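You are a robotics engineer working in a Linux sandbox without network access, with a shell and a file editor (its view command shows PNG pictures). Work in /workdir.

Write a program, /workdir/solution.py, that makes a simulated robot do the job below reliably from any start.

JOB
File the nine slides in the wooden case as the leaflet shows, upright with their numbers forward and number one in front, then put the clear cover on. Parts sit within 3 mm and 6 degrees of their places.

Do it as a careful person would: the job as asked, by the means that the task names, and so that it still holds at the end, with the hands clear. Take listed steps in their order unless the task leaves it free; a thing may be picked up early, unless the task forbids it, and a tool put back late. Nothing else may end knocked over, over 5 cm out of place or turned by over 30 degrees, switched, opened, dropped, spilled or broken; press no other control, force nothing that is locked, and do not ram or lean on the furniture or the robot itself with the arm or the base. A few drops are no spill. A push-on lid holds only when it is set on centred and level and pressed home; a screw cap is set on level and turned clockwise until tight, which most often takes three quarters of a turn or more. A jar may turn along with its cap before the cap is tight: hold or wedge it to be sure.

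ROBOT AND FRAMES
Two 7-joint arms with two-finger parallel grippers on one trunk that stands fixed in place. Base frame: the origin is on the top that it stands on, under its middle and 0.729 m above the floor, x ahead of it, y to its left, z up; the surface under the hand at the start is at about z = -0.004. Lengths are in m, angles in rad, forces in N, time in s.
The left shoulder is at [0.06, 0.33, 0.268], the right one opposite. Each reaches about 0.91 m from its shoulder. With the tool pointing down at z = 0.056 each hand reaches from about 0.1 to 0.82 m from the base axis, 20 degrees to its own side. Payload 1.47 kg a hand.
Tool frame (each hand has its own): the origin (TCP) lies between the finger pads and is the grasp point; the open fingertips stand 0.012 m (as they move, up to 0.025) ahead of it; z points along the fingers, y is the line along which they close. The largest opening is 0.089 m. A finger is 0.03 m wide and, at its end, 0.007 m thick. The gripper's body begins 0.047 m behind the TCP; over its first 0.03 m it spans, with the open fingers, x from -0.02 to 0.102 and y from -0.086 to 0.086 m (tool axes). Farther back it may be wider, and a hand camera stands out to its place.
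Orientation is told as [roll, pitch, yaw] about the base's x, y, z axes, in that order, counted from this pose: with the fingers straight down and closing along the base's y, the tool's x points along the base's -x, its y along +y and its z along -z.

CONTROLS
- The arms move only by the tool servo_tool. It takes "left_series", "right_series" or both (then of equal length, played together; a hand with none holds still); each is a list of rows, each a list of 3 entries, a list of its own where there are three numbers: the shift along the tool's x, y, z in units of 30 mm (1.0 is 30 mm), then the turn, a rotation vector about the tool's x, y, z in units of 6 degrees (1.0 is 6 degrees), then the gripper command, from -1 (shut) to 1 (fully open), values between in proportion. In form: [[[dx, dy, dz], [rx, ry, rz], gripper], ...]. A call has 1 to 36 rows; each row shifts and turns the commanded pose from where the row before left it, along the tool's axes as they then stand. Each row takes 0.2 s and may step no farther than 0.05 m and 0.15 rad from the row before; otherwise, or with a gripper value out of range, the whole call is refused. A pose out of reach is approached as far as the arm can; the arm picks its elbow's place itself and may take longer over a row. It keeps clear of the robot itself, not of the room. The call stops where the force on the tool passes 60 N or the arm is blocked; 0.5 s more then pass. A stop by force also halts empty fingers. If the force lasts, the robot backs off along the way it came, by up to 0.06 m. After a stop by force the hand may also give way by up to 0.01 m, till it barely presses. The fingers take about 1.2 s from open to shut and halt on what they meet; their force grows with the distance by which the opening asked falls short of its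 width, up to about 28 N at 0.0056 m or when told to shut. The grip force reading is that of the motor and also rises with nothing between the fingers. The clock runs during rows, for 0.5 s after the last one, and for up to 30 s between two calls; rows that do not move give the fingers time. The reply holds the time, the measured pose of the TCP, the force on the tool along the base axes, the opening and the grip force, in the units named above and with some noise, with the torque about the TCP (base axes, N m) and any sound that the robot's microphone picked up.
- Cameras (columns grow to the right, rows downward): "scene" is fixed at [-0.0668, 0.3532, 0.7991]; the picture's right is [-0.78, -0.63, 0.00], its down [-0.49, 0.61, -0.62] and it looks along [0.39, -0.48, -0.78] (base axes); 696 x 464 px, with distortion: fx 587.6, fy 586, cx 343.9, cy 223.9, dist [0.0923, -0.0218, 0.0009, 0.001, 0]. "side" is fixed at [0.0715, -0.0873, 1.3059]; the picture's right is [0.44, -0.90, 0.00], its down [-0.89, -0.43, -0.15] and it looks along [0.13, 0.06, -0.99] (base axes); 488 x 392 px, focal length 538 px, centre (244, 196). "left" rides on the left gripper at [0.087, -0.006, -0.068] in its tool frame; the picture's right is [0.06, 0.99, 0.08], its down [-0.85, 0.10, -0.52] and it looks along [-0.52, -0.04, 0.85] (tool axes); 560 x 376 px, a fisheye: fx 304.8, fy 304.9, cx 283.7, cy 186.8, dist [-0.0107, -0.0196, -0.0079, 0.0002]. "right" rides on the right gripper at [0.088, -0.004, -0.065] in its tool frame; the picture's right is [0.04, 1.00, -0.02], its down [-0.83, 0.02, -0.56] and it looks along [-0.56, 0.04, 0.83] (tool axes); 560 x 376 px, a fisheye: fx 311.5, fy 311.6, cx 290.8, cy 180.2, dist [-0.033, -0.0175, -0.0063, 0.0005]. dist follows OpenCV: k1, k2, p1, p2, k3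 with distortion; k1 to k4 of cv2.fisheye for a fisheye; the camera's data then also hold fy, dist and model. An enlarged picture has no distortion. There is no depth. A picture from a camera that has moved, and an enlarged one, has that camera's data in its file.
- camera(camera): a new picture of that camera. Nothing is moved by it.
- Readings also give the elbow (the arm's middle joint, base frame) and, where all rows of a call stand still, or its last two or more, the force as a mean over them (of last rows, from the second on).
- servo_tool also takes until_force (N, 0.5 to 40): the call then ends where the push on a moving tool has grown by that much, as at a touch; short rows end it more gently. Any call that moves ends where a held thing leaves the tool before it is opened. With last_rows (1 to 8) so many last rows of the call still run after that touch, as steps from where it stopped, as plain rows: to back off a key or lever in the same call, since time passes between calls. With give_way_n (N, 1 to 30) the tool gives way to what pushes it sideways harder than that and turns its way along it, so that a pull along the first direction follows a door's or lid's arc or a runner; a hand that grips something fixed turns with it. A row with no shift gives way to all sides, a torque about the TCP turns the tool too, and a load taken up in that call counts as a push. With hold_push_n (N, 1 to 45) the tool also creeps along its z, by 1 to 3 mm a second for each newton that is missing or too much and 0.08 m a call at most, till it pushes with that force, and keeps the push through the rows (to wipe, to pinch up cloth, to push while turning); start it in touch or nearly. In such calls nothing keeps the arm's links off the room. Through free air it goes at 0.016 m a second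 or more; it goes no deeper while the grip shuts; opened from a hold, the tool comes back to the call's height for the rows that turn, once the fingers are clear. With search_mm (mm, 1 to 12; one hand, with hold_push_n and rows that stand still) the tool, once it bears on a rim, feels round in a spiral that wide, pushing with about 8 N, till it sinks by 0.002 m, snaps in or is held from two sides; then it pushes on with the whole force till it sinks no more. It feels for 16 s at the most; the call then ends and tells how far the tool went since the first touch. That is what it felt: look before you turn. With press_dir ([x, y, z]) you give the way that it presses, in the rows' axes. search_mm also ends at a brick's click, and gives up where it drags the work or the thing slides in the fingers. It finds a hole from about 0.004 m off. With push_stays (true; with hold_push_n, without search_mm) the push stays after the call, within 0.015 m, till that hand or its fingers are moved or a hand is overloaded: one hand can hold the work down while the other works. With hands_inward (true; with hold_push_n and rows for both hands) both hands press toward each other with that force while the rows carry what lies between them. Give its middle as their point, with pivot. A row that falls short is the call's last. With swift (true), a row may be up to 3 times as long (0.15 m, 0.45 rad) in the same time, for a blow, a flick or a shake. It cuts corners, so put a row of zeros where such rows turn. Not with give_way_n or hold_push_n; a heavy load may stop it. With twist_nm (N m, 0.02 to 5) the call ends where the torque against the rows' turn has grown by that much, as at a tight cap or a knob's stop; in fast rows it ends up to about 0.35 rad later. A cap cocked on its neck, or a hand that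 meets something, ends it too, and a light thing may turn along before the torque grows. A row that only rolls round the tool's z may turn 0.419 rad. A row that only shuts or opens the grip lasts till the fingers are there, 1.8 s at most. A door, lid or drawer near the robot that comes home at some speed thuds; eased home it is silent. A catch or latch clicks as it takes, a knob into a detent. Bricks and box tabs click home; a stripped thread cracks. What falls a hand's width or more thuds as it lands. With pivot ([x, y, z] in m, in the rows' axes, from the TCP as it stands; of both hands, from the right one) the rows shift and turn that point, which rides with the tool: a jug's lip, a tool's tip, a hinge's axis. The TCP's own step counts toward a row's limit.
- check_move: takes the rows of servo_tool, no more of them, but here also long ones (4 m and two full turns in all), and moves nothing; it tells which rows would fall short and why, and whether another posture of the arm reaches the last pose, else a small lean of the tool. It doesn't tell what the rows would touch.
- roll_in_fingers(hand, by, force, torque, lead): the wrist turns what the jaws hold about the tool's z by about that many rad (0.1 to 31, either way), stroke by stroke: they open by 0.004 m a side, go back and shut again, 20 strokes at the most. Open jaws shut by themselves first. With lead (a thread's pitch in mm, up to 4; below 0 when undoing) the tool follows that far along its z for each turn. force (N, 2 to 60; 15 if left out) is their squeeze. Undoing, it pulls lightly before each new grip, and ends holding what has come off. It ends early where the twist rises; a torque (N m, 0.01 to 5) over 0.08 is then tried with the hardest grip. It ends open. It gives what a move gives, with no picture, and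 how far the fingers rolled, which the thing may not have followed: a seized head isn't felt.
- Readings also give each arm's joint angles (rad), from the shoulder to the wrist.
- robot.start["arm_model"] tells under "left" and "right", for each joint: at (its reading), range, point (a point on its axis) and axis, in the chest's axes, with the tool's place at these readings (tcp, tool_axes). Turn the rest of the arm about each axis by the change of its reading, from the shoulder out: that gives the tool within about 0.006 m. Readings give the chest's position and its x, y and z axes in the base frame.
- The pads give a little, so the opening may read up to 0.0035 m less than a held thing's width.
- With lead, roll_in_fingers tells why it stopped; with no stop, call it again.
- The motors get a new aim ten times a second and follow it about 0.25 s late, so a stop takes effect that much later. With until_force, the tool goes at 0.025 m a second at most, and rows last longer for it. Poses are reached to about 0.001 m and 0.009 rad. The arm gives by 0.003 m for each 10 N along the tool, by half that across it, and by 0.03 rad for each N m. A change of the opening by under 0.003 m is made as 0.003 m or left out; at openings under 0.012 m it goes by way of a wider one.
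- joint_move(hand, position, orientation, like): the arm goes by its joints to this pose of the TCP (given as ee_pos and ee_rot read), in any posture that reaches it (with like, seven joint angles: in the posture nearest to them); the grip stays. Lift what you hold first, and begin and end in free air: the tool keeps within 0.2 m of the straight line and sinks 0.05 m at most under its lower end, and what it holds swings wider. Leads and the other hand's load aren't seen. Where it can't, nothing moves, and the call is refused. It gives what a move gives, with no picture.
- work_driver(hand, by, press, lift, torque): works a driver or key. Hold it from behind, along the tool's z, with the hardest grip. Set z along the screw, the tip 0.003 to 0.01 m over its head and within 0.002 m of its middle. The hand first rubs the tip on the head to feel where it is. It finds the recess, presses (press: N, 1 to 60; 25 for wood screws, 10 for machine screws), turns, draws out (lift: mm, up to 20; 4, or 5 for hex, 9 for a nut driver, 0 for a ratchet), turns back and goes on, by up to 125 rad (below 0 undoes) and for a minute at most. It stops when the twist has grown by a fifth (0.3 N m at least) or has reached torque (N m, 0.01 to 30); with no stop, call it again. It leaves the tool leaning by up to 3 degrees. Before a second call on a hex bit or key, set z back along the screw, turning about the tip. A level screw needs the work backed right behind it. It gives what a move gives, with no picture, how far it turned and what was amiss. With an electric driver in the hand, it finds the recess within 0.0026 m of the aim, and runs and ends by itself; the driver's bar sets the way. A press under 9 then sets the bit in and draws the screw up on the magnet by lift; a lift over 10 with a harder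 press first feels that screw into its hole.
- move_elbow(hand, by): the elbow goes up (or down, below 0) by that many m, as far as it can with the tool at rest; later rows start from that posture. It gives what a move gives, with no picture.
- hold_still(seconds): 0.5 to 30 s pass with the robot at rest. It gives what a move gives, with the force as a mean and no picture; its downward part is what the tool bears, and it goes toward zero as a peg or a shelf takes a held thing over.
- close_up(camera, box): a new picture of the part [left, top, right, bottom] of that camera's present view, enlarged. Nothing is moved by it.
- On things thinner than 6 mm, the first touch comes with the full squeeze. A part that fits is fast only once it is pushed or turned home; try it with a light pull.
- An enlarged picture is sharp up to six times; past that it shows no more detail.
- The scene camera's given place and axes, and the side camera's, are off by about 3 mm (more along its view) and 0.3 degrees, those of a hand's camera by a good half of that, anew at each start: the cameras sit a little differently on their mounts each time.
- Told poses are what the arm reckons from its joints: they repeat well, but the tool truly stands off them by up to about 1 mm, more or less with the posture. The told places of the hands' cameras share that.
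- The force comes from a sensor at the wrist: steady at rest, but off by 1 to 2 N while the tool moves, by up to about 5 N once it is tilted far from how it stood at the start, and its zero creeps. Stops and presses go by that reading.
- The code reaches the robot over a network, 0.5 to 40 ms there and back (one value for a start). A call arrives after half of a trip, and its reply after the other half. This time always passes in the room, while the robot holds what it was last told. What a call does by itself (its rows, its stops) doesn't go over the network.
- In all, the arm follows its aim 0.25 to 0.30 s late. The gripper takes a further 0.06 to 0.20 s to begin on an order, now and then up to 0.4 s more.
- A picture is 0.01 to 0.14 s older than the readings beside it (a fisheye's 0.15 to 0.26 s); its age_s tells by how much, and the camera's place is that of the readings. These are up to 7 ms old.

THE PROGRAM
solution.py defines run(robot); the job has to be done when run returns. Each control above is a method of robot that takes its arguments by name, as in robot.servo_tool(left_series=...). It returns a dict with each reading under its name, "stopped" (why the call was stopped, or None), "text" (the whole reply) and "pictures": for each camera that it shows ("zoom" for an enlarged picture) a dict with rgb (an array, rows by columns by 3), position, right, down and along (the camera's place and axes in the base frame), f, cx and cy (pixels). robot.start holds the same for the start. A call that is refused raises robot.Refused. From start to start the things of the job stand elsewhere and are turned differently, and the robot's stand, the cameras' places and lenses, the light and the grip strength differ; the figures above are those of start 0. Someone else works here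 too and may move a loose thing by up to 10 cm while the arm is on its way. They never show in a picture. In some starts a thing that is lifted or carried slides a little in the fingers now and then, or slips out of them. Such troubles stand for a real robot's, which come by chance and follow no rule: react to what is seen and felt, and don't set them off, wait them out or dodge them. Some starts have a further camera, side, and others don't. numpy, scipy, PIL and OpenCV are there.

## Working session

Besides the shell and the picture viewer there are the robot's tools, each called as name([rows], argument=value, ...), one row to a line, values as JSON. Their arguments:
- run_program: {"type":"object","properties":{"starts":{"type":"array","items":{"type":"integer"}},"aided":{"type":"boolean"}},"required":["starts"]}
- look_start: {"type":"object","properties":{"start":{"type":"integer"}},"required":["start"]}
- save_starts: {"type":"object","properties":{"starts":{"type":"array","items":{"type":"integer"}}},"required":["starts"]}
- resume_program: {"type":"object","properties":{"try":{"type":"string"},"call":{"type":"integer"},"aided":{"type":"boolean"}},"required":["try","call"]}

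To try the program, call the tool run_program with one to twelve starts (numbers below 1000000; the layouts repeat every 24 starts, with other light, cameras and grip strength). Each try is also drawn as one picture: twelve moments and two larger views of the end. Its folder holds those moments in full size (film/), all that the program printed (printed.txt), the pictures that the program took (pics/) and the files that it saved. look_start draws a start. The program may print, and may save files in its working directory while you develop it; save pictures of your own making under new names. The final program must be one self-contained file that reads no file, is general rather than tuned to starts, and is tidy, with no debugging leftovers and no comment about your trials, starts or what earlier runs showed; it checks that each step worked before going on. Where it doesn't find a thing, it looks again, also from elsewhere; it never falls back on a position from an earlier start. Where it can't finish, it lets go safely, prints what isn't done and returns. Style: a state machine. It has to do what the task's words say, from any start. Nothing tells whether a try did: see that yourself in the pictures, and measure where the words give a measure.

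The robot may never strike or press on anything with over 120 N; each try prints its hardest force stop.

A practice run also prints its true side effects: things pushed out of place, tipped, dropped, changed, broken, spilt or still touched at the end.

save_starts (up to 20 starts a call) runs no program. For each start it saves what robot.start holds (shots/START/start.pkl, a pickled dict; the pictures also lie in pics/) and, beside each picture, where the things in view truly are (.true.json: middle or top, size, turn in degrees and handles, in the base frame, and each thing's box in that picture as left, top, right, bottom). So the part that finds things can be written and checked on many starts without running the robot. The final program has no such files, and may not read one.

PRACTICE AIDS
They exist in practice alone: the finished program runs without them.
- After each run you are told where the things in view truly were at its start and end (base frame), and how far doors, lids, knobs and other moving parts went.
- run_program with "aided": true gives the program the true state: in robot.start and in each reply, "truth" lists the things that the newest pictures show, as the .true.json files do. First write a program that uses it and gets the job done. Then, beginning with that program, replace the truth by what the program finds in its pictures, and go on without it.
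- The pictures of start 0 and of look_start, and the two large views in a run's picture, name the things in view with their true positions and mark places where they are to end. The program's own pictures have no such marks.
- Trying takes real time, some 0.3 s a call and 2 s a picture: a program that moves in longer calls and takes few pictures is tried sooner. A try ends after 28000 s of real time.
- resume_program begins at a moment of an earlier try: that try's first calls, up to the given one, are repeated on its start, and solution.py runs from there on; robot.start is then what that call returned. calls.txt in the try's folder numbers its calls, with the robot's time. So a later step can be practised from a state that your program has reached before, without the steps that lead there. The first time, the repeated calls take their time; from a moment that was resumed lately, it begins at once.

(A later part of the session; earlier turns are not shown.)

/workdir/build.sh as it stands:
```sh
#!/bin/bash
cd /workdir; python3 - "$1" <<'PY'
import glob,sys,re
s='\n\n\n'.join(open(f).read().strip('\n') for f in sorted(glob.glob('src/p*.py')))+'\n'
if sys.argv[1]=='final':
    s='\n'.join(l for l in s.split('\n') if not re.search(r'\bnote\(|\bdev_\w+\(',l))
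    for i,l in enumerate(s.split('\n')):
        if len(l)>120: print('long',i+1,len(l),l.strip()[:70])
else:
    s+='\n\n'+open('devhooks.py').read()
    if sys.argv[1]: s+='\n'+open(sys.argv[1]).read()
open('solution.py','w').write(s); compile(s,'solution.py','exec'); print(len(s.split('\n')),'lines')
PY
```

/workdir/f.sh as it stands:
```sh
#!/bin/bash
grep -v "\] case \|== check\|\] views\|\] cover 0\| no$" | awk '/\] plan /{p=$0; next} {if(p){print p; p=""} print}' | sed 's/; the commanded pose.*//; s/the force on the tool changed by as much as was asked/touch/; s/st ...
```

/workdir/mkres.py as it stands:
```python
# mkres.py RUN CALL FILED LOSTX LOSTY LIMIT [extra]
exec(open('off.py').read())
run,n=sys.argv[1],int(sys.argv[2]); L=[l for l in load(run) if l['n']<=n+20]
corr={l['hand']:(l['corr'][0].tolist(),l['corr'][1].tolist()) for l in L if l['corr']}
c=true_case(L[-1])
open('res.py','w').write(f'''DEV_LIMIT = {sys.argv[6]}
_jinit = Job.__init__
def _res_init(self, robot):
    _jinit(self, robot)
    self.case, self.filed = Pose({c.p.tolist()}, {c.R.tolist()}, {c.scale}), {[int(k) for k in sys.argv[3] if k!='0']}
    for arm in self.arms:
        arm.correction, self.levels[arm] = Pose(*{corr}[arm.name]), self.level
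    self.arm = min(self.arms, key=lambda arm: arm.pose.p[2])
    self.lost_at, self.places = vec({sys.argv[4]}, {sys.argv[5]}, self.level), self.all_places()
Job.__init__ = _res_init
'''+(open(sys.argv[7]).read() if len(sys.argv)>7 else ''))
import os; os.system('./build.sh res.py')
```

```bash
cd /workdir && sed -n 300,402p src/p7_job.py; cat src/p6_grip.py
```

```text
        """Measures the board anew, and the case too if it shows to have moved."""
        guess = Pose(self.board.p, self.board.R, self.case.scale).at_height(self.level)
        fit = Fit(guess, board_outline, views, [0.007, 0.009, 0, 0, 0, 0.02, 0], [Box(self.case, *CASE_BOX)])
        note('board', fit.support, fit.weakest(0, 1), dev_board(guess), dev_board(fit.pose))
        self.board = fit.pose if fit.shows(0.3, 0.25) else guess
        fit = Fit(self.case, case_outline(self.filed), views, [0.007, 0.007, 0, 0, 0, 0.03, 0])
        note('case too', fit.support, fit.weakest(0, 1), fit.seen, dev_case(self.case), dev_case(fit.pose))
        if fit.seen > 0.3 and fit.shows(0.55, 0.4) and not fit.pose.near(self.case, 2 * MM):
            self.case = fit.pose

    def look_at_thing(self):
        return self.arm.look(self.thing.corners(7 * MM))

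    def glances(self, grip):
        """Views of the thing from one side of the grip and then from the other."""
        arm, standoff, poses = self.arm, self.standoff(grip), []
        twist, ahead = arm.posture(standoff)[6], standoff.R[:, 0]
        standoff = standoff.shifted(ahead * min(0, ahead @ (self.thing.pose.p - standoff.p) - 5 * MM))
        for side in (-1, 1):
            turned = standoff.turned(UP * side * GLANCE)
            options = (turned, standoff @ Pose([0, side * 0.05, 0]), turned.shifted(0.05 * ahead),
                       turned.shifted(0.04 * unit(self.middle + 0.2 * UP - turned.p)))
            options = [pose for pose in options if arm.reaches(pose, opening=grip.opening)]
            poses += sorted(options, key=lambda pose: abs(arm.solve(pose)[6] - twist) > 1.7)[:1]
        for pose in sorted(poses, key=lambda pose: abs(arm.solve(pose)[6] - arm.joints[6])):
            self.go(pose)
            yield self.look_at_thing()

    def fit_thing(self, views, slacks):
        """Measures the thing anew, starting with each slack. Returns whether every view shows it."""
        thing, blocks = self.thing, self.blocks()
        spread = vec(1, 1, 1, *3 * [(15 if len(views) > 1 else 5) if thing.upright else 35], 0)
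        quarters = range(4 if thing in self.slides and not thing.examined else 1)
        fits = [Fit(thing.pose.turned([quarter * np.pi / 2, 0, 0]), thing.outline, views, slack * spread, blocks)
                for slack in slacks for quarter in quarters]
        fit = best_fit(Fit(fit.pose, thing.outline, views, slacks[0] * spread, blocks) for fit in fits)
        note('fit', fit.supports, fit.weakest(1, 0 if thing is self.cover else 2), 'seen', fit.seen, (dev_cover if thing is self.cover else dev_slide)(fit.pose))
        if min(fit.supports) < 0.38 or not fit.shows(0.45, 0.35):
            return False
        thing.pose = fit.pose
        return True

    def note_label(self, views, blocks=()):
        """Reads the slide. Returns whether its number, or a blank face, shows it to be the other way round."""
        slide, other_way = self.thing, False
        for view in views:
            label = read_label(slide.pose, view, blocks)
            if label is not None and not slide.number:
                slide.number, other_way = label or None, (slide.pose.local(view.eye)[0] > 0) != (label == BLANK)
        if other_way:
            slide.pose = slide.pose @ ABOUT_FACE
        return other_way

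    def measure_grip(self):
        """Where the hand's camera sees the held slide's face, notes how it has slid in the fingers."""
        pose = self.grip.thing(self.arm.pose, self.case.scale)
        if self.grip.faces_camera:
            view = self.arm.look(pose.world(corners(-SLIDE, SLIDE, 12 * MM)))
            fit = Fit(pose.shifted(-UP * 4 * MM), slide_outline, [view], [0.003, 0.001, 0.007, 0.01, 0.1, 0.01, 0])
            note('in hand', fit.support, fit.weakest(1, 2), fit.seen, dev_slide(pose), dev_slide(fit.pose))
            if fit.shows(0.7, 0.6):
                self.grip = self.grip.slid_to(fit.pose.rigid().inverse() @ self.arm.pose)

    def study(self, grip):
        """Measures the thing from all sides, last from where the fingers will close in on it."""
        standoff = self.standoff(grip)
        views = list(self.glances(grip))
        self.go(standoff)
        if not self.fit_thing(views + [self.look_at_thing()], (2.5 * MM, 5 * MM)):
            self.forget(self.thing.pose.p)
            raise Trouble("it is no longer where it was")

    def study_held_slide(self, standoff):
        """Measures and reads the slide in the other hand. Returns whether it proves to be the other way round."""
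        slide = self.thing
        away = -np.sign(slide.pose.local(self.other.pose.p)[0] + 5 * MM) * slide.pose.R[:, 0]
        self.arm.glide(standoff.shifted(0.04 * away))
        views = [self.look_at_thing()]
        self.arm.glide(standoff)
        if not self.fit_thing(views + [self.look_at_thing()], (3 * MM, 6 * MM, 10 * MM)):
            raise Trouble("the slide is not to be seen in the other hand")
        other_way = self.note_label(views)
        slide.number = slide.number or self.missing[-1]
        return other_way

    def survey(self, centre, fallen_too):
        """Looks at the place from three sides and notes the slides and the cover that show there."""
        arm, views = self.arm, []
        arm.opening = arm.FULL_OPENING
        x, y, z = centre
        inner = max(y, self.middle[1] - 0.18)
        for eye, yaw in ((vec(x + 0.01, inner, z + 0.38), 0.5),
                         (vec(min(x, self.middle[0]) + 0.16, inner - arm.side * 0.08, z + 0.36), 1),
                         (vec(max(x - 0.16, 0.1), np.clip(y - arm.side * 0.04, -0.09, 0.09), z + 0.36), 0)):
            goal = arm.viewpoint(eye, centre + 0.03 * UP, arm.side * yaw * np.pi)
            if arm.reaches(goal):
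                self.go(goal)
                views.append(arm.look(centre + corners([-0.13, -0.12, 0.03], [0.13, 0.12, 0.03])))
        note('views', len(views))
        if len(views) > 1:
            self.measure_board(views)
            area = views, centre, 0.15, self.level, self.case.scale
            if self.missing:
# ---------------------------------------------------------------- grips

class Grip:
    """A way to hold a thing: the fingertips' pose in its frame, the width between them and how far they enclose it."""

    def __init__(self, tips, width, depth, cost, play=9 * MM):
        self.tool = tips @ Pose([0, 0, -fingertip(width)])
        self.width, self.opening, self.depth, self.cost = width, width + play, depth, cost

    @property
    def leaves_top_free(self):
        return 1.0 < lean_of(self.tool) < 2.2

    @property
    def faces_camera(self):
        return abs(self.tool.R[0, 0]) > 0.5

    def on(self, pose):
        return pose.rigid() @ self.tool

    def thing(self, tool, scale):
        return tool @ self.tool.inverse() @ Pose(np.zeros(3), scale=scale)

    def slid_to(self, tool):
        grip = copy.copy(self)
        grip.tool = tool
        return grip


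def slide_grips(scale):
    """Grips on the faces from each edge, and grips across two edges or two corners from many angles."""
    thick, half, _ = SLIDE * scale
    grips = []
    for quarter, camera in itertools.product(range(4), (0, np.pi)):
        rolled = Pose(np.zeros(3), turn([quarter * np.pi / 2, 0, 0]))
        for depth, offset in itertools.product((18, 11, 6), (0, -12, 12, -24, 24)):
            tips = Pose([0, offset * MM, half - depth * MM], tool_axes(camera + np.pi / 2))
            grips.append(Grip(rolled @ tips, 2 * thick, depth * MM, 0.04 * (18 - depth) + 0.015 * abs(offset)))
        for angle, offset in itertools.product((0, -15, 15, -30, 30, -75, 75, -90, 90), (0, -8, 8, -16, 16, -24, 24)):
            axes = turn([0, np.radians(angle), 0]) @ tool_axes(camera)
            if abs(angle) > 45:
                tips = Pose(UP * offset * MM + axes[:, 2] * MM, axes)
            elif abs(offset) < 10:
                tips = Pose(UP * 10 * MM, axes) @ Pose([offset * MM, 0, MM])
            else:
                continue
            cost = 0.6 + 0.01 * abs(offset) + 0.3 * (abs(offset) > 20) + 0.15 * (quarter % 2)
            grips.append(Grip(rolled @ tips, 2 * half, 18 * MM, cost))
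        for angle, offset in itertools.product((-75, 75, -90, 90), (0, -8, 8)):
            axes = turn([0, np.radians(angle), 0]) @ tool_axes(camera)
            tips = rolled.turned([np.pi / 4, 0, 0]) @ Pose(UP * offset * MM + axes[:, 2] * MM, axes)
            grips.append(Grip(tips, np.sqrt(8) * half - MM, 18 * MM, 1.4 + 0.02 * abs(offset)))
    return grips


def cover_grips(scale):
    """Grips on the cover's knob and across its body. Those beside the middle leave room for the other hand."""
    (_, _, rim), (_, half, _) = np.multiply(COVER_BODY, scale)
    grips = []
    for quarter in range(4):
        axes, cost = tool_axes(quarter * np.pi / 2), (0, 0.4, 0.1, 0.4)[quarter]
        knob = 2 * KNOB[1][1 - quarter % 2] * scale
        grips.append(Grip(Pose(UP * 1.5 * MM, axes), knob, 12 * MM, cost + 0.5, play=14 * MM))
        if quarter % 2:
            continue
        grips.append(Grip(Pose(-UP * 28 * MM, axes), 2 * half, 28 * MM, cost, play=12 * MM))
        for x, roll in itertools.product((-20 * MM, 20 * MM), range(4)):
            wall, width, depth = (half, -rim, 22 * MM) if roll % 2 else (-rim / 2, 2 * half, 28 * MM)
            tips = Pose([x, 0, rim / 2], turn([roll * np.pi / 2, 0, 0])) @ Pose(UP * (wall - depth), axes)
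            grips.append(Grip(tips, width, depth, cost + 0.3, play=16 * MM))
    return grips


def case_solids(case):
    """The case as an obstacle. Its tops are set low, since a guarded touch from above does no harm."""
    low = case.shifted(-UP * 2.5 * MM)
    sides = [Box(low.turned(UP * side), CASE_BODY[0] * [1, -0.8, 0], CASE_BODY[1]) for side in (0, np.pi)]
    return case_walls(low) + sides + [Box(low, *PLINTH), Box(low, CASE_BODY[0], vec(*CASE_BODY[1][:2], FLOOR))]


def meeting_poses(giver, given, taken, lowest):
    """Poses of a thing in the air at which each hand comes from its own side and from above."""
    a, b = given.tool.R[:, 2], taken.tool.R[:, 2]
    if abs(a @ b) > 0.9:
        return
    across, up = unit(b - a) * giver.side, -unit(a + b)
    level = np.array([np.cross(across, up), across, up])
    for rise, x, yaw, roll in itertools.product((0, 0.07), (0.33, 0.38), (0, 0.4, -0.4), (0, 0.25, -0.25)):
        yield Pose([x, np.clip(lowest[1], -0.05, 0.1), lowest[2] + rise], turn_z(yaw) @ turn([roll, 0, 0]) @ level)
```

```bash
cd /workdir && python3 mkres.py 026_start1 105 0 0.37 -0.06 300; cat n.sh pr.sh
```

```text
2004 lines
#!/bin/bash
# n.sh RUN FROM TO
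awk -v a=$2 -v b=$3 '{n=substr($1,2)+0} n>=a && n<=b' runs/*$1/notes.txt | grep -v "\] breaks\|== recover\|== insert" | ./f.sh
#!/bin/bash
for r in "$@"; do echo "## $r"; grep "PRINT\|REFUSED" $r/notes.txt | sed 's/; the commanded pose.*//; s/PRINT //; s/insert_slide: INJ/INJ/' | cut -c1-70 | awk '{n=$1; $1=""; if($0!=p) printf "%s%s |", n, $0; else printf "%s", n; p=$0}' | cut -c1-1100; echo; done
```

resume_program(try="runs/026_start1", call=105, aided=true)

```text
start 1: the program ran to its end; ended at 618 s after 310 calls; force stops 0; side effects: none; picture: runs/035_start1/film.png
truly, at the start (base frame, m): wooden slide case middle [0.296, -0.029, 0.02], turned -88.0 degrees; red lecture slide middle [0.282, 0.057, 0.026], turned -86.0 degrees; yellow lecture slide middle [0.304, 0.149, 0.026], turned -100.0 degrees; blue lecture slide middle [0.315, -0.247, 0.026], turned 87.0 degrees; white lecture slide middle [0.338, 0.165, 0.026], turned 93.0 degrees; green lecture slide middle [0.373, 0.076, 0.026], turned 98.0 degrees; orange lecture slide middle [0.239, 0.13, 0.026], turned -80.0 degrees; black lecture slide middle [0.238, 0.068, 0.026], turned 91.0 degrees; pink lecture slide middle [0.261, -0.239, 0.026], turned -86.0 degrees; teal lecture slide middle [0.37, -0.244, 0.026], turned 92.0 degrees; clear slide cover middle [0.306, -0.137, 0.028], turned 89.0 degrees; lecture slide leaflet middle [0.533, -0.083, 0.129], turned -95.0 degrees; disc player play key middle [0.601, 0.209, 0.037], slid to -0.0 (shut 0.0, open 0.002); pocket diary middle [0.456, 0.29, 0.004], turned -162.0 degrees; black folder middle [0.573, -0.46, 0.22], turned -90.0 degrees; stack of papers middle [0.577, -0.463, 0.233], turned -90.0 degrees
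truly, at the end (base frame, m): wooden slide case middle [0.296, -0.029, 0.02], turned -88.0 degrees; red lecture slide middle [0.282, 0.057, 0.026], turned -86.0 degrees; yellow lecture slide middle [0.304, 0.149, 0.026], turned -100.0 degrees; blue lecture slide middle [0.315, -0.247, 0.026], turned 87.0 degrees; white lecture slide middle [0.338, 0.165, 0.026], turned 93.0 degrees; green lecture slide middle [0.373, 0.076, 0.026], turned 98.0 degrees; orange lecture slide middle [0.313, -0.029, 0.037], turned -88.0 degrees; black lecture slide middle [0.33, -0.028, 0.037], turned -88.0 degrees; pink lecture slide middle [0.348, -0.027, 0.037], turned -88.0 degrees; teal lecture slide middle [0.365, -0.027, 0.037], turned -89.0 degrees; clear slide cover middle [0.306, -0.137, 0.028], turned 89.0 degrees; slide sorting board middle [0.296, -0.053, 0.005], turned -88.0 degrees; lecture slide leaflet middle [0.541, -0.085, 0.129], turned -95.0 degrees; blue folder middle [0.577, -0.465, 0.248], turned -89.0 degrees; stack of papers middle [0.577, -0.463, 0.233], turned -90.0 degrees; black folder middle [0.573, -0.46, 0.22], turned -90.0 degrees
truly, parts that move: disc player play key slides from 0 (shut) to 2 (open) mm: -0 at the start, -0 to -0 on the way, -0 at the end; radio aerial turns from 0 (shut) to 115 (open) degrees: -0 at the start, -0 to -0 on the way, -0 at the end; radio tuning dial turns from 0 (shut) to 280 (open) degrees: 35 at the start, 35 to 35 on the way, 35 at the end; radio aerial tip slides from 0 (shut) to 170 (open) mm: 0 at the start, 0 to 0 on the way, 0 at the end
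take_slide: the fingers did not get hold of it
take_slide: it is no longer where it was
check_slide: slide 8 does not stand in its slot
EXC RuntimeError('too many calls')
filed [9, 8, 7] covered False calls 310
```

```bash
cd /workdir && ./n.sh 035_start1 0 130 | grep -v "\] slide\|\] board\|case too\|views" | cut -c1-170 | head -90
```

```text
[2] == find_case t=145 right
[6] found 0.84 0.735 err(-0.2 -0.4 0.0 | -0.3) s 0.9706/0.9646
[6] room [ 0.43 -0.05 0. ] [ 0.45 -0.27 0. ]
[6] == survey t=151 right [ 0.37 -0.06 0. ]
[19] == read_slide t=175 right
[19] plan left -0.039 room 20.113 125.159 w 0.003 [ 0. 0. 30.6] lean 0.008 yaw 1.641
[24] fit [0.76] 0.659 seen 0.902 red(0.8 0.1 0.7 | 180.0)
[24] label 1 [0.98 0.64]
[24] == read_slide t=190 left
[24] plan left -0.047 room 19.487 162.639 w 0.003 [ 0. 0. 30.6] lean 0.002 yaw 1.584
[27] fit [0.86] 0.787 seen 0.874 black(0.1 -0.8 0.4 | 179.5)
[30] fit [0.81, 0.9] 0.832 seen 0.885 black(0.3 -0.3 -0.1 | -0.3)
[30] label 7 [0.99 0.63]
[30] == read_slide t=196 left
[30] plan left -0.008 room 18.742 53.215 w 0.003 [ 0. 0. 30.6] lean 0.028 yaw 1.674
[33] fit [0.82] 0.793 seen 0.891 green(0.1 0.0 -1.0 | 179.8)
[33] label 5 [0.97 0.8 ]
[33] == read_slide t=200 left
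[33] plan left 1.993 room 3.475 -13.568 w 0.048 [-21.14 5.66 -0. ] lean 0.223 yaw 0.744
[36] fit [0.83] 0.8 seen 1.0 teal(-0.1 0.0 0.6 | 58.6) tilt 79/78
[36] label 9 [0.97 0.78]
[36] == take_slide t=206 left
[36] plan left 3.215 room 2.938 -13.779 w 0.048 [-21.14 5.66 -0. ] lean 0.228 yaw 0.746
[45] fit [0.83, 0.85, 0.82] 0.809 seen 0.987 teal(0.1 0.1 0.4 | 59.9) tilt 79/78
[48] stop in row 19 (left hand): touch
[49] at grip [ 0.19 -0.65 3.44] [ 0.2 -0.1 0.6] -3.119
[50] eased [-0.36 0.28 2.6 ] [ 0.2 -0.3 -0.1]
[51] shut 0.0 [0.2 0.1 0.1]
[53] PRINT take_slide: the fingers did not get hold of it
[55] == take_slide t=236 left
[55] plan left 3.53 room 0.54 -9.594 w 0.048 [-21.14 0. 5.66] lean 0.379 yaw -0.746
[64] fit [0.14, 0.13, 0.14] 0.106 seen 0.985 teal(2.1 -15.0 17.9 | 34.7) tilt 81/90
[64] PRINT take_slide: it is no longer where it was
[65] == survey t=250 left [ 0.43 -0.03 0. ]
[78] == read_slide t=272 left
[78] plan left 1.778 room 1.565 -8.285 w 0.048 [-21.88 0. -8. ] lean 0.06 yaw -0.211
[81] fit [0.83] 0.814 seen 1.0 teal(0.9 0.3 -0.7 | 148.4) tilt 91/90
[81] label 9 [0.96 0.78]
[81] == take_slide t=284 left
[81] plan left 2.898 room 4.989 -13.974 w 0.048 [-21.88 0. 0. ] lean 0.025 yaw -0.208
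[90] fit [0.75, 0.77, 0.82] 0.774 seen 1.0 teal(0.5 -0.0 0.4 | 179.1) tilt 92/90
[93] stop in row 21 (left hand): touch
[94] at grip [-0.5 -0.76 1.52] [0. 0.2 4.3] -1.36
[95] eased [ 0.8 -0.42 1.56] [-0.4 0.3 1. ]
[96] shut 0.048 [-0.5 -0.7 3.1]
[97] == hand_over t=307 left
[97] meeting [ 0.33 -0.03 0.13] 0.003 [ 0. 0. 30.6] [ 0.77 -0.16 -0.01 2.62 1.45 0.54 1.08] [ 0.56 -0.32 0. 2.75 1.29 0.67 2.66]
[107] fit [0.83, 0.8] 0.735 seen 0.768 teal(0.0 -0.5 0.3 | -0.0) tilt 44/44
[111] at grip [-0.55 0.08 -0.6 ] [0.1 0.1 0.1] 0.815
[112] shut 0.003 [0.2 0.1 0.1]
[119] held hover w 0.0032 teal(-0.4 0.3 1.1 | -0.2)
[122] in [-0.1 -0.16 -2.1 ] [-0.6 -0.6 -0.3] 2.215
[128] check 0.797 0.69 [ 0.04 -0.25 -0.64] teal(0.8 0.1 -0.2 | -0.2) tilt 2/2
[128] label 9 [0.95 0.77]
[130] == survey t=367 left [0.3 0.13 0. ]
 File "solution.py", line 1983, in run
 job = Job(robot); job.run()
 ~~~~~~~^^
 File "solution.py", line 1255, in run
 state = state()
 File "solution.py", line 1975, in g
 if DEV['n'] > DEV_LIMIT and name != 'finish': raise RuntimeError('too many calls')
 ^^^^^^^^^^^^^^^^^^^^^^^^^^^^^^^^^^^^
RuntimeError: too many calls
```

View /workdir/runs/035_start1/film.png

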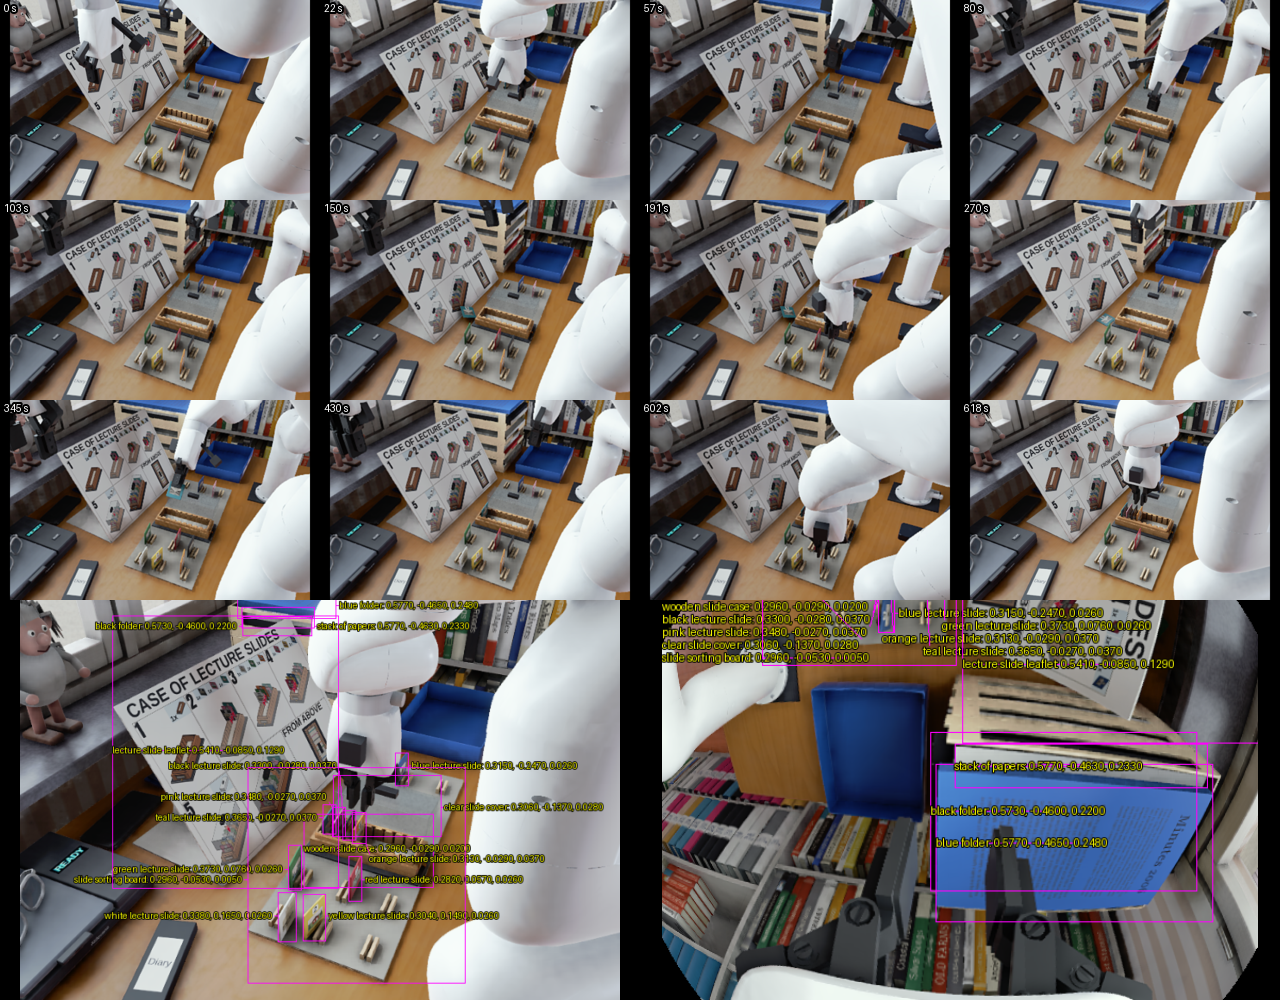

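```bash
cd /workdir && ./n.sh 035_start1 130 262 | grep -v "\] slide\|\] board\|case too\|views" | cut -c1-170 | head -90
```

```text
[130] == survey t=367 left [0.3 0.13 0. ]
[143] == read_slide t=388 left
[143] plan left -0.046 room 19.004 164.793 w 0.003 [ 0. 0. 30.6] lean 0.002 yaw 1.744
[146] fit [0.85] 0.83 seen 0.885 orange(-0.1 -0.2 0.5 | 179.9)
[146] label 6 [0.98 0.84]
[146] == read_slide t=398 left
[146] plan left -0.048 room 11.752 113.022 w 0.003 [ 0. 0. 30.6] lean 0.001 yaw 1.4
[149] fit [0.82] 0.768 seen 0.851 yellow(0.8 0.1 0.7 | 0.2)
[149] label 2 [0.98 0.72]
[149] == read_slide t=400 left
[149] plan left -0.042 room 8.342 85.583 w 0.003 [ 0. 0. 30.6] lean 0.005 yaw 1.628
[152] fit [0.87] 0.834 seen 0.891 white(0.4 -0.4 1.3 | -179.8)
[155] fit [0.81, 0.8] 0.795 seen 0.885 white(0.9 0.1 -0.1 | 0.2)
[155] label 4 [0.97 0.58]
[157] == survey t=412 right [ 0.3 -0.19 0. ]
[170] == read_slide t=431 right
[170] plan right -0.049 room 20.211 121.386 w 0.003 [ 0. 0. 30.6] lean 0.001 yaw -1.495
[173] fit [0.72] 0.699 seen 0.897 pink(-0.4 0.1 1.9 | 0.3)
[173] label 8 [0.97 0.82]
[173] == take_slide t=440 right
[173] plan right -0.044 room 21.329 121.621 w 0.003 [ 0. 0. 30.6] lean 0.004 yaw -1.495
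[182] fit [0.66, 0.67, 0.72] 0.638 seen 0.914 pink(-0.5 0.2 1.8 | 0.5)
[186] at grip [-0.47 -0.42 0.04] [ 0. 0.2 -0.4] 0.631
[187] shut 0.003 [ 0. 0.2 -0.4]
[191] held hover w 0.0032 pink(-0.2 0.1 1.5 | 0.1)
[194] in [ -0.34 -0.24 -13.93] [-0.4 -0.7 -0.7] 14.426
[200] check 0.773 0.757 [0.73 1.36 2.34] pink(-0.2 0.6 2.7 | -0.4) tilt 3/2
[203] check 0.722 0.644 [0.73 1.23 2.51] pink(-0.2 0.4 2.8 | -0.1) tilt 3/2
[206] check 0.512 0.122 [-0.03 -0.17 0.98] pink(-0.9 -1.0 1.4 | -0.2) tilt 0/2
[206] PRINT check_slide: slide 8 does not stand in its slot
[209] == survey t=482 left [ 0.35 -0.03 0. ]
[222] == read_slide t=502 left
[222] plan left 2.484 room -1.635 65.756 w 0.003 [ 0. -0. -30.6] lean 0.047 yaw 1.601
[225] fit [0.74] 0.724 seen 0.615 pink(0.4 -0.6 0.9 | -0.2) tilt 3/2
[225] label 8 [0.97 0.8 ]
[225] == take_slide t=514 left
[225] plan left 0.67 room 3.477 74.288 w 0.048 [ 0. 0. 31.88] lean 0.048 yaw 0.031
[234] fit [0.73, 0.74, 0.77] 0.744 seen 0.782 pink(0.5 -0.5 0.2 | -0.3) tilt 3/2
[238] at grip [ 0.25 -0.23 -0.29] [-0.2 -0.1 0.1] 0.446
[239] shut 0.048 [-0.3 0.4 0.1]
[243] held hover w 0.0479 pink(0.5 0.0 0.3 | 0.5)
[244] in hand 0.821 0.679 0.753 pink(0.5 0.0 0.3 | 0.5) pink(0.7 0.1 0.2 | 0.4)
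[247] in [-0.72 -0.52 -1.87] [-0.3 0. 0. ] 2.901
[253] check 0.745 0.714 [-0.09 0.71 -0.05] pink(-0.3 -0.1 0.4 | -0.1)
[253] label 8 [0.97 0.82]
[253] == take_slide t=546 left
[253] plan left -0.049 room 18.657 161.623 w 0.003 [ 0. 0. 30.6] lean 0.001 yaw 1.583
[262] fit [0.85, 0.91, 0.88] 0.852 seen 0.887 black(0.3 -0.5 0.3 | -0.4)
```

```bash
cd /workdir && cat > diag_hook.py <<'EOF'
_sg = slide_grips
def slide_grips(scale):
    gs = _sg(scale)
    for g in gs:
        if 0.04 < g.width < 0.055 and abs(g.tool.R[0, 2]) > 0.9: g.cost += 2.0
    return gs
EOF
python3 mkres.py 026_start1 105 0 0.37 -0.06 110 diag_hook.py
```

```text
2010 lines
```

resume_program(try="runs/026_start1", call=105, aided=true)

```text
start 1: the program ran to its end; ended at 340 s after 118 calls; force stops 0; side effects: none; picture: runs/036_start1/film.png
truly, at the start (base frame, m): wooden slide case middle [0.296, -0.029, 0.02], turned -88.0 degrees; red lecture slide middle [0.282, 0.057, 0.026], turned -86.0 degrees; yellow lecture slide middle [0.304, 0.149, 0.026], turned -100.0 degrees; blue lecture slide middle [0.315, -0.247, 0.026], turned 87.0 degrees; white lecture slide middle [0.338, 0.165, 0.026], turned 93.0 degrees; green lecture slide middle [0.373, 0.076, 0.026], turned 98.0 degrees; orange lecture slide middle [0.239, 0.13, 0.026], turned -80.0 degrees; black lecture slide middle [0.238, 0.068, 0.026], turned 91.0 degrees; pink lecture slide middle [0.261, -0.239, 0.026], turned -86.0 degrees; teal lecture slide middle [0.37, -0.244, 0.026], turned 92.0 degrees; clear slide cover middle [0.306, -0.137, 0.028], turned 89.0 degrees; lecture slide leaflet middle [0.533, -0.083, 0.129], turned -95.0 degrees; disc player play key middle [0.601, 0.209,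 0.037], slid to -0.0 (shut 0.0, open 0.002); pocket diary middle [0.456, 0.29, 0.004], turned -162.0 degrees; black folder middle [0.573, -0.46, 0.22], turned -90.0 degrees; stack of papers middle [0.577, -0.463, 0.233], turned -90.0 degrees
truly, at the end (base frame, m): wooden slide case middle [0.296, -0.029, 0.02], turned -88.0 degrees; red lecture slide middle [0.282, 0.057, 0.026], turned -86.0 degrees; yellow lecture slide middle [0.304, 0.149, 0.026], turned -100.0 degrees; blue lecture slide middle [0.315, -0.247, 0.026], turned 87.0 degrees; white lecture slide middle [0.338, 0.165, 0.026], turned 93.0 degrees; green lecture slide middle [0.373, 0.076, 0.026], turned 98.0 degrees; orange lecture slide middle [0.239, 0.13, 0.026], turned -80.0 degrees; black lecture slide middle [0.238, 0.068, 0.026], turned 91.0 degrees; pink lecture slide middle [0.261, -0.239, 0.026], turned -86.0 degrees; teal lecture slide middle [0.365, -0.027, 0.037], turned -88.0 degrees; clear slide cover middle [0.306, -0.137, 0.028], turned 89.0 degrees; blue folder middle [0.577, -0.465, 0.248], turned -89.0 degrees; stack of papers middle [0.577, -0.463, 0.233], turned -90.0 degrees; black folder middle [0.573, -0.46, 0.22], turned -90.0 degrees; stack of papers middle [0.571, -0.464, 0.206], turned -91.0 degrees; black folder middle [0.58, -0.462, 0.193], turned -90.0 degrees
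truly, parts that move: disc player play key slides from 0 (shut) to 2 (open) mm: -0 at the start, -0 to -0 on the way, -0 at the end; radio aerial tip slides from 0 (shut) to 170 (open) mm: 0 at the start, 0 to 0 on the way, 0 at the end; radio aerial turns from 0 (shut) to 115 (open) degrees: -0 at the start, -0 to -0 on the way, -0 at the end; radio tuning dial turns from 0 (shut) to 280 (open) degrees: 35 at the start, 35 to 35 on the way, 35 at the end
EXC RuntimeError('too many calls')
filed [9] covered False calls 118
```

```bash
cd /workdir && ./n.sh 036_start1 33 110 | grep -v "\] slide\|\] board\|case too\|views" | cut -c1-170 | head -40; python3 mkres.py 026_start4 871 987654321 0.29 -0.1 200
```

```text
[33] fit [0.81] 0.785 seen 0.862 green(0.0 0.2 -1.3 | 179.8)
[33] label 5 [0.97 0.8 ]
[33] == read_slide t=201 left
[33] plan left 2.302 room 7.827 -1.708 w 0.067 [-17.57 -2.33 -2.33] lean 0.182 yaw 0.0
[36] fit [0.84] 0.813 seen 1.0 teal(0.3 0.4 -0.2 | 61.3) tilt 79/78
[36] label 9 [0.96 0.78]
[36] == take_slide t=207 left
[36] plan left 3.607 room 6.164 -3.561 w 0.067 [-17.57 -2.33 -2.33] lean 0.203 yaw 0.012
[47] fit [0.82, 0.83, 0.8] 0.791 seen 0.987 teal(0.1 0.2 0.2 | 59.9) tilt 79/78
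[50] at grip [0.15 0.76 5.06] [-0.1 0.3 -0.6] -2.682
[51] eased [ 0.42 -0.63 3.32] [-0.2 0.1 -1.3]
[52] shut 0.067 [ 0.4 -0.2 1. ]
[53] == hand_over t=234 left
[53] meeting [ 0.33 -0.03 0.13] 0.003 [ 0. 0. 30.6] [ 0.84 -0.14 -0.02 2.61 1.32 0.46 2.03] [ 1.58 -0.62 -1.03 2.83 0.22 0.28 -2.99]
[63] fit [0.84, 0.84] 0.8 seen 0.629 teal(0.4 -1.4 1.2 | 4.7) tilt 38/38
[67] at grip [-0.25 1.01 0.31] [-0.2 0.1 0. ] 1.084
[68] shut 0.003 [ 0.4 -1.5 0.1]
[77] held hover w 0.0032 teal(0.4 0.3 1.2 | -0.3)
[80] in [ 0.53 0.05 -2.07] [-0.4 -0.9 -0.1] 2.54
[86] check 0.764 0.735 [ 0.08 -0.34 0.37] teal(0.0 0.0 0.8 | -0.1)
[86] label 9 [0.96 0.78]
[88] == survey t=296 left [0.3 0.13 0. ]
[101] == read_slide t=315 left
[101] plan left -0.043 room 18.618 164.838 w 0.003 [ 0. 0. 30.6] lean 0.004 yaw 1.741
[104] fit [0.85] 0.832 seen 0.874 orange(-0.2 -0.6 0.2 | 179.9)
[104] label 6 [0.98 0.84]
[104] == read_slide t=325 left
[104] plan left -0.046 room 11.763 113.052 w 0.003 [ 0. 0. 30.6] lean 0.002 yaw 1.4
[107] fit [0.83] 0.788 seen 0.845 yellow(0.4 0.2 0.7 | 0.2)
[107] label 2 [0.98 0.72]
[107] == read_slide t=328 left
[107] plan left -0.041 room 8.812 85.363 w 0.003 [ 0. 0. 30.6] lean 0.006 yaw 1.627
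[110] fit [0.87] 0.839 seen 0.885 white(0.3 -0.4 1.3 | 0.2)
2004 lines
```

resume_program(try="runs/026_start4", call=871, aided=true)

```text
start 4: the program ran to its end; ended at 1673 s after 212 calls; force stops 0; side effects: none; picture: runs/037_start4/film.png
truly, at the start (base frame, m): wooden slide case middle [0.291, -0.085, 0.021], turned -101.0 degrees; red lecture slide middle [0.374, 0.116, 0.028], turned -94.0 degrees; yellow lecture slide middle [0.229, 0.043, 0.028], turned 86.0 degrees; blue lecture slide middle [0.251, 0.126, 0.028], turned 70.0 degrees; white lecture slide middle [0.367, 0.032, 0.028], turned 86.0 degrees; green lecture slide middle [0.298, 0.038, 0.028], turned -94.0 degrees; orange lecture slide middle [0.304, 0.121, 0.028], turned 86.0 degrees; black lecture slide middle [0.357, -0.293, 0.028], turned 92.0 degrees; pink lecture slide middle [0.254, -0.301, 0.028], turned 83.0 degrees; teal lecture slide middle [0.191, -0.303, 0.028], turned 94.0 degrees; clear slide cover middle [0.29, -0.2, 0.03], turned 92.0 degrees; blue folder middle [0.553, -0.508, 0.259], turned -93.0 degrees; stack of papers middle [0.554, -0.505, 0.245], turned -94.0 degrees; black folder middle [0.555, -0.503, 0.232], turned -94.0 degrees; stack of papers middle [0.554, -0.505, 0.219], turned -95.0 degrees; black folder middle [0.554, -0.504, 0.206], turned -94.0 degrees
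truly, at the end (base frame, m): wooden slide case middle [0.291, -0.084, 0.021], turned -101.0 degrees; red lecture slide middle [0.222, -0.07, 0.039], turned -101.0 degrees; yellow lecture slide middle [0.239, -0.075, 0.039], turned -101.0 degrees; blue lecture slide middle [0.256, -0.078, 0.039], turned -101.0 degrees; white lecture slide middle [0.274, -0.081, 0.039], turned -101.0 degrees; green lecture slide middle [0.291, -0.085, 0.039], turned -101.0 degrees; orange lecture slide middle [0.309, -0.087, 0.039], turned -101.0 degrees; black lecture slide middle [0.326, -0.091, 0.039], turned -101.0 degrees; pink lecture slide middle [0.344, -0.094, 0.039], turned -101.0 degrees; teal lecture slide middle [0.361, -0.097, 0.039], turned -101.0 degrees; clear slide cover middle [0.278, -0.202, 0.031], turned -98.0 degrees; blue folder middle [0.553, -0.508, 0.259], turned -93.0 degrees; stack of papers middle [0.554, -0.505, 0.245], turned -94.0 degrees; black folder middle [0.555, -0.503, 0.232], turned -94.0 degrees; stack of papers middle [0.554, -0.505, 0.219], turned -95.0 degrees; black folder middle [0.554, -0.504, 0.206], turned -94.0 degrees
truly, parts that move: radio aerial tip slides from 0 (shut) to 170 (open) mm: 0 at the start, 0 to 0 on the way, 0 at the end; radio aerial turns from 0 (shut) to 115 (open) degrees: -0 at the start, -0 to -0 on the way, -0 at the end; radio tuning dial turns from 0 (shut) to 280 (open) degrees: 35 at the start, 35 to 35 on the way, 35 at the end; radio volume dial turns from 0 (shut) to 240 (open) degrees: 0 at the start, 0 to 0 on the way, 0 at the end
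take_cover: the fingers did not get hold of it
EXC RuntimeError('too many calls')
filed [9, 8, 7, 6, 5, 4, 3, 2, 1] covered False calls 212
```

```bash
cd /workdir && ./n.sh 037_start4 0 215 | grep -v "\] slide\|\] board\|case too\|views" | cut -c1-200 | head -60
```

```text
[2] == find_case t=1295 right
[8] found 0.803 0.599 err(-0.2 0.4 0.0 | 0.2) s 1.0019/0.9949
[8] room [ 0.45 -0.1 0. ] [ 0.42 -0.33 0. ]
[8] == survey t=1304 right [ 0.29 -0.1 0. ]
[21] == take_cover t=1329 right
[21] plan right 8.448 room -2.008 116.339 w 0.068 [ 20. -0. -33.86] lean 0.436 yaw -0.14
[26] stop in row 8 (right hand): touch
[27] stop in row 3 (right hand): touch
[27] at grip [-0.78 0.16 -9.15] [-0.4 -0.2 2. ] 9.181
[29] PRINT take_cover: the fingers did not get hold of it
[31] == take_cover t=1351 right
[31] plan right 8.796 room -2.351 107.943 w 0.068 [-20. -0. -33.86] lean 0.436 yaw 3.002
[38] stop in row 8 (right hand): touch
[39] stop in row 4 (right hand): touch
[39] at grip [ 0.9 -0.88 -9.38] [ 0. -0.3 -0.3] 9.466
[41] PRINT take_cover: the fingers did not get hold of it
[45] == survey t=1375 left [0.29 0.07 0. ]
[58] == take_cover t=1396 left
[58] plan right 9.248 room -2.008 116.339 w 0.068 [ 20. -0. -33.86] lean 0.436 yaw -0.14
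[65] stop in row 8 (right hand): touch
[66] stop in row 3 (right hand): touch
[66] at grip [ -0.88 0.61 -10.13] [-0.2 0.6 -0.1] 10.181
[68] PRINT take_cover: the fingers did not get hold of it
[70] == survey t=1421 right [ 0.29 -0.24 0. ]
[83] == take_cover t=1442 right
[83] plan right 8.291 room -0.419 115.697 w 0.068 [ 20. -0. -33.86] lean 0.438 yaw -0.139
[88] stop in row 7 (right hand): touch
[89] stop in row 4 (right hand): touch
[90] stop in row 2 (right hand): touch
[91] stop in row 2 (right hand): touch
[91] at grip [ -0.64 0.5 -12.01] [-0.4 -0.6 1.4] 12.033
[93] PRINT take_cover: the fingers did not get hold of it
[95] == take_cover t=1465 right
[95] plan right 8.679 room -1.153 104.169 w 0.068 [-20. -0. -33.86] lean 0.438 yaw 3.003
[102] stop in row 9 (right hand): touch
[103] stop in row 3 (right hand): touch
[103] at grip [ 0.03 -0.59 -9.12] [-0.1 0. 0.5] 9.138
[105] PRINT take_cover: the fingers did not get hold of it
[107] == survey t=1484 right [ 0.29 -0.09 0. ]
[122] == take_cover t=1506 right
[122] plan right 8.367 room -1.344 153.274 w 0.068 [-20. -0. -33.86] lean 0.426 yaw -0.133
[127] stop in row 8 (right hand): touch
[128] stop in row 4 (right hand): touch
[128] at grip [-0.33 -0.18 -6.81] [-0.2 -0.3 0.2] 6.82
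[130] PRINT take_cover: the fingers did not get hold of it
[132] == take_cover t=1528 right
[132] plan right 8.752 room -2.06 77.775 w 0.068 [ 20. -0. -33.86] lean 0.426 yaw 3.008
[139] stop in row 9 (right hand): touch
[140] stop in row 3 (right hand): touch
[140] at grip [ 0.12 0.01 -7.8 ] [-0.6 -0.1 0.9] 7.798
[142] PRINT take_cover: the fingers did not get hold of it
[146] == survey t=1552 left [0.29 0.21 0. ]
[159] == take_cover t=1571 left
[159] plan right 9.167 room -1.344 153.274 w 0.068 [-20. -0. -33.86] lean 0.426 yaw -0.133
[166] stop in row 8 (right hand): touch
[167] stop in row 4 (right hand): touch
[167] at grip [-0.67 0.85 -7.81] [-0.1 0.3 0.2] 7.89
[169] PRINT take_cover: the fingers did not get hold of it
[171] == survey t=1595 right [ 0.24 -0.37 0. ]
[184] == take_cover t=1615 right
```

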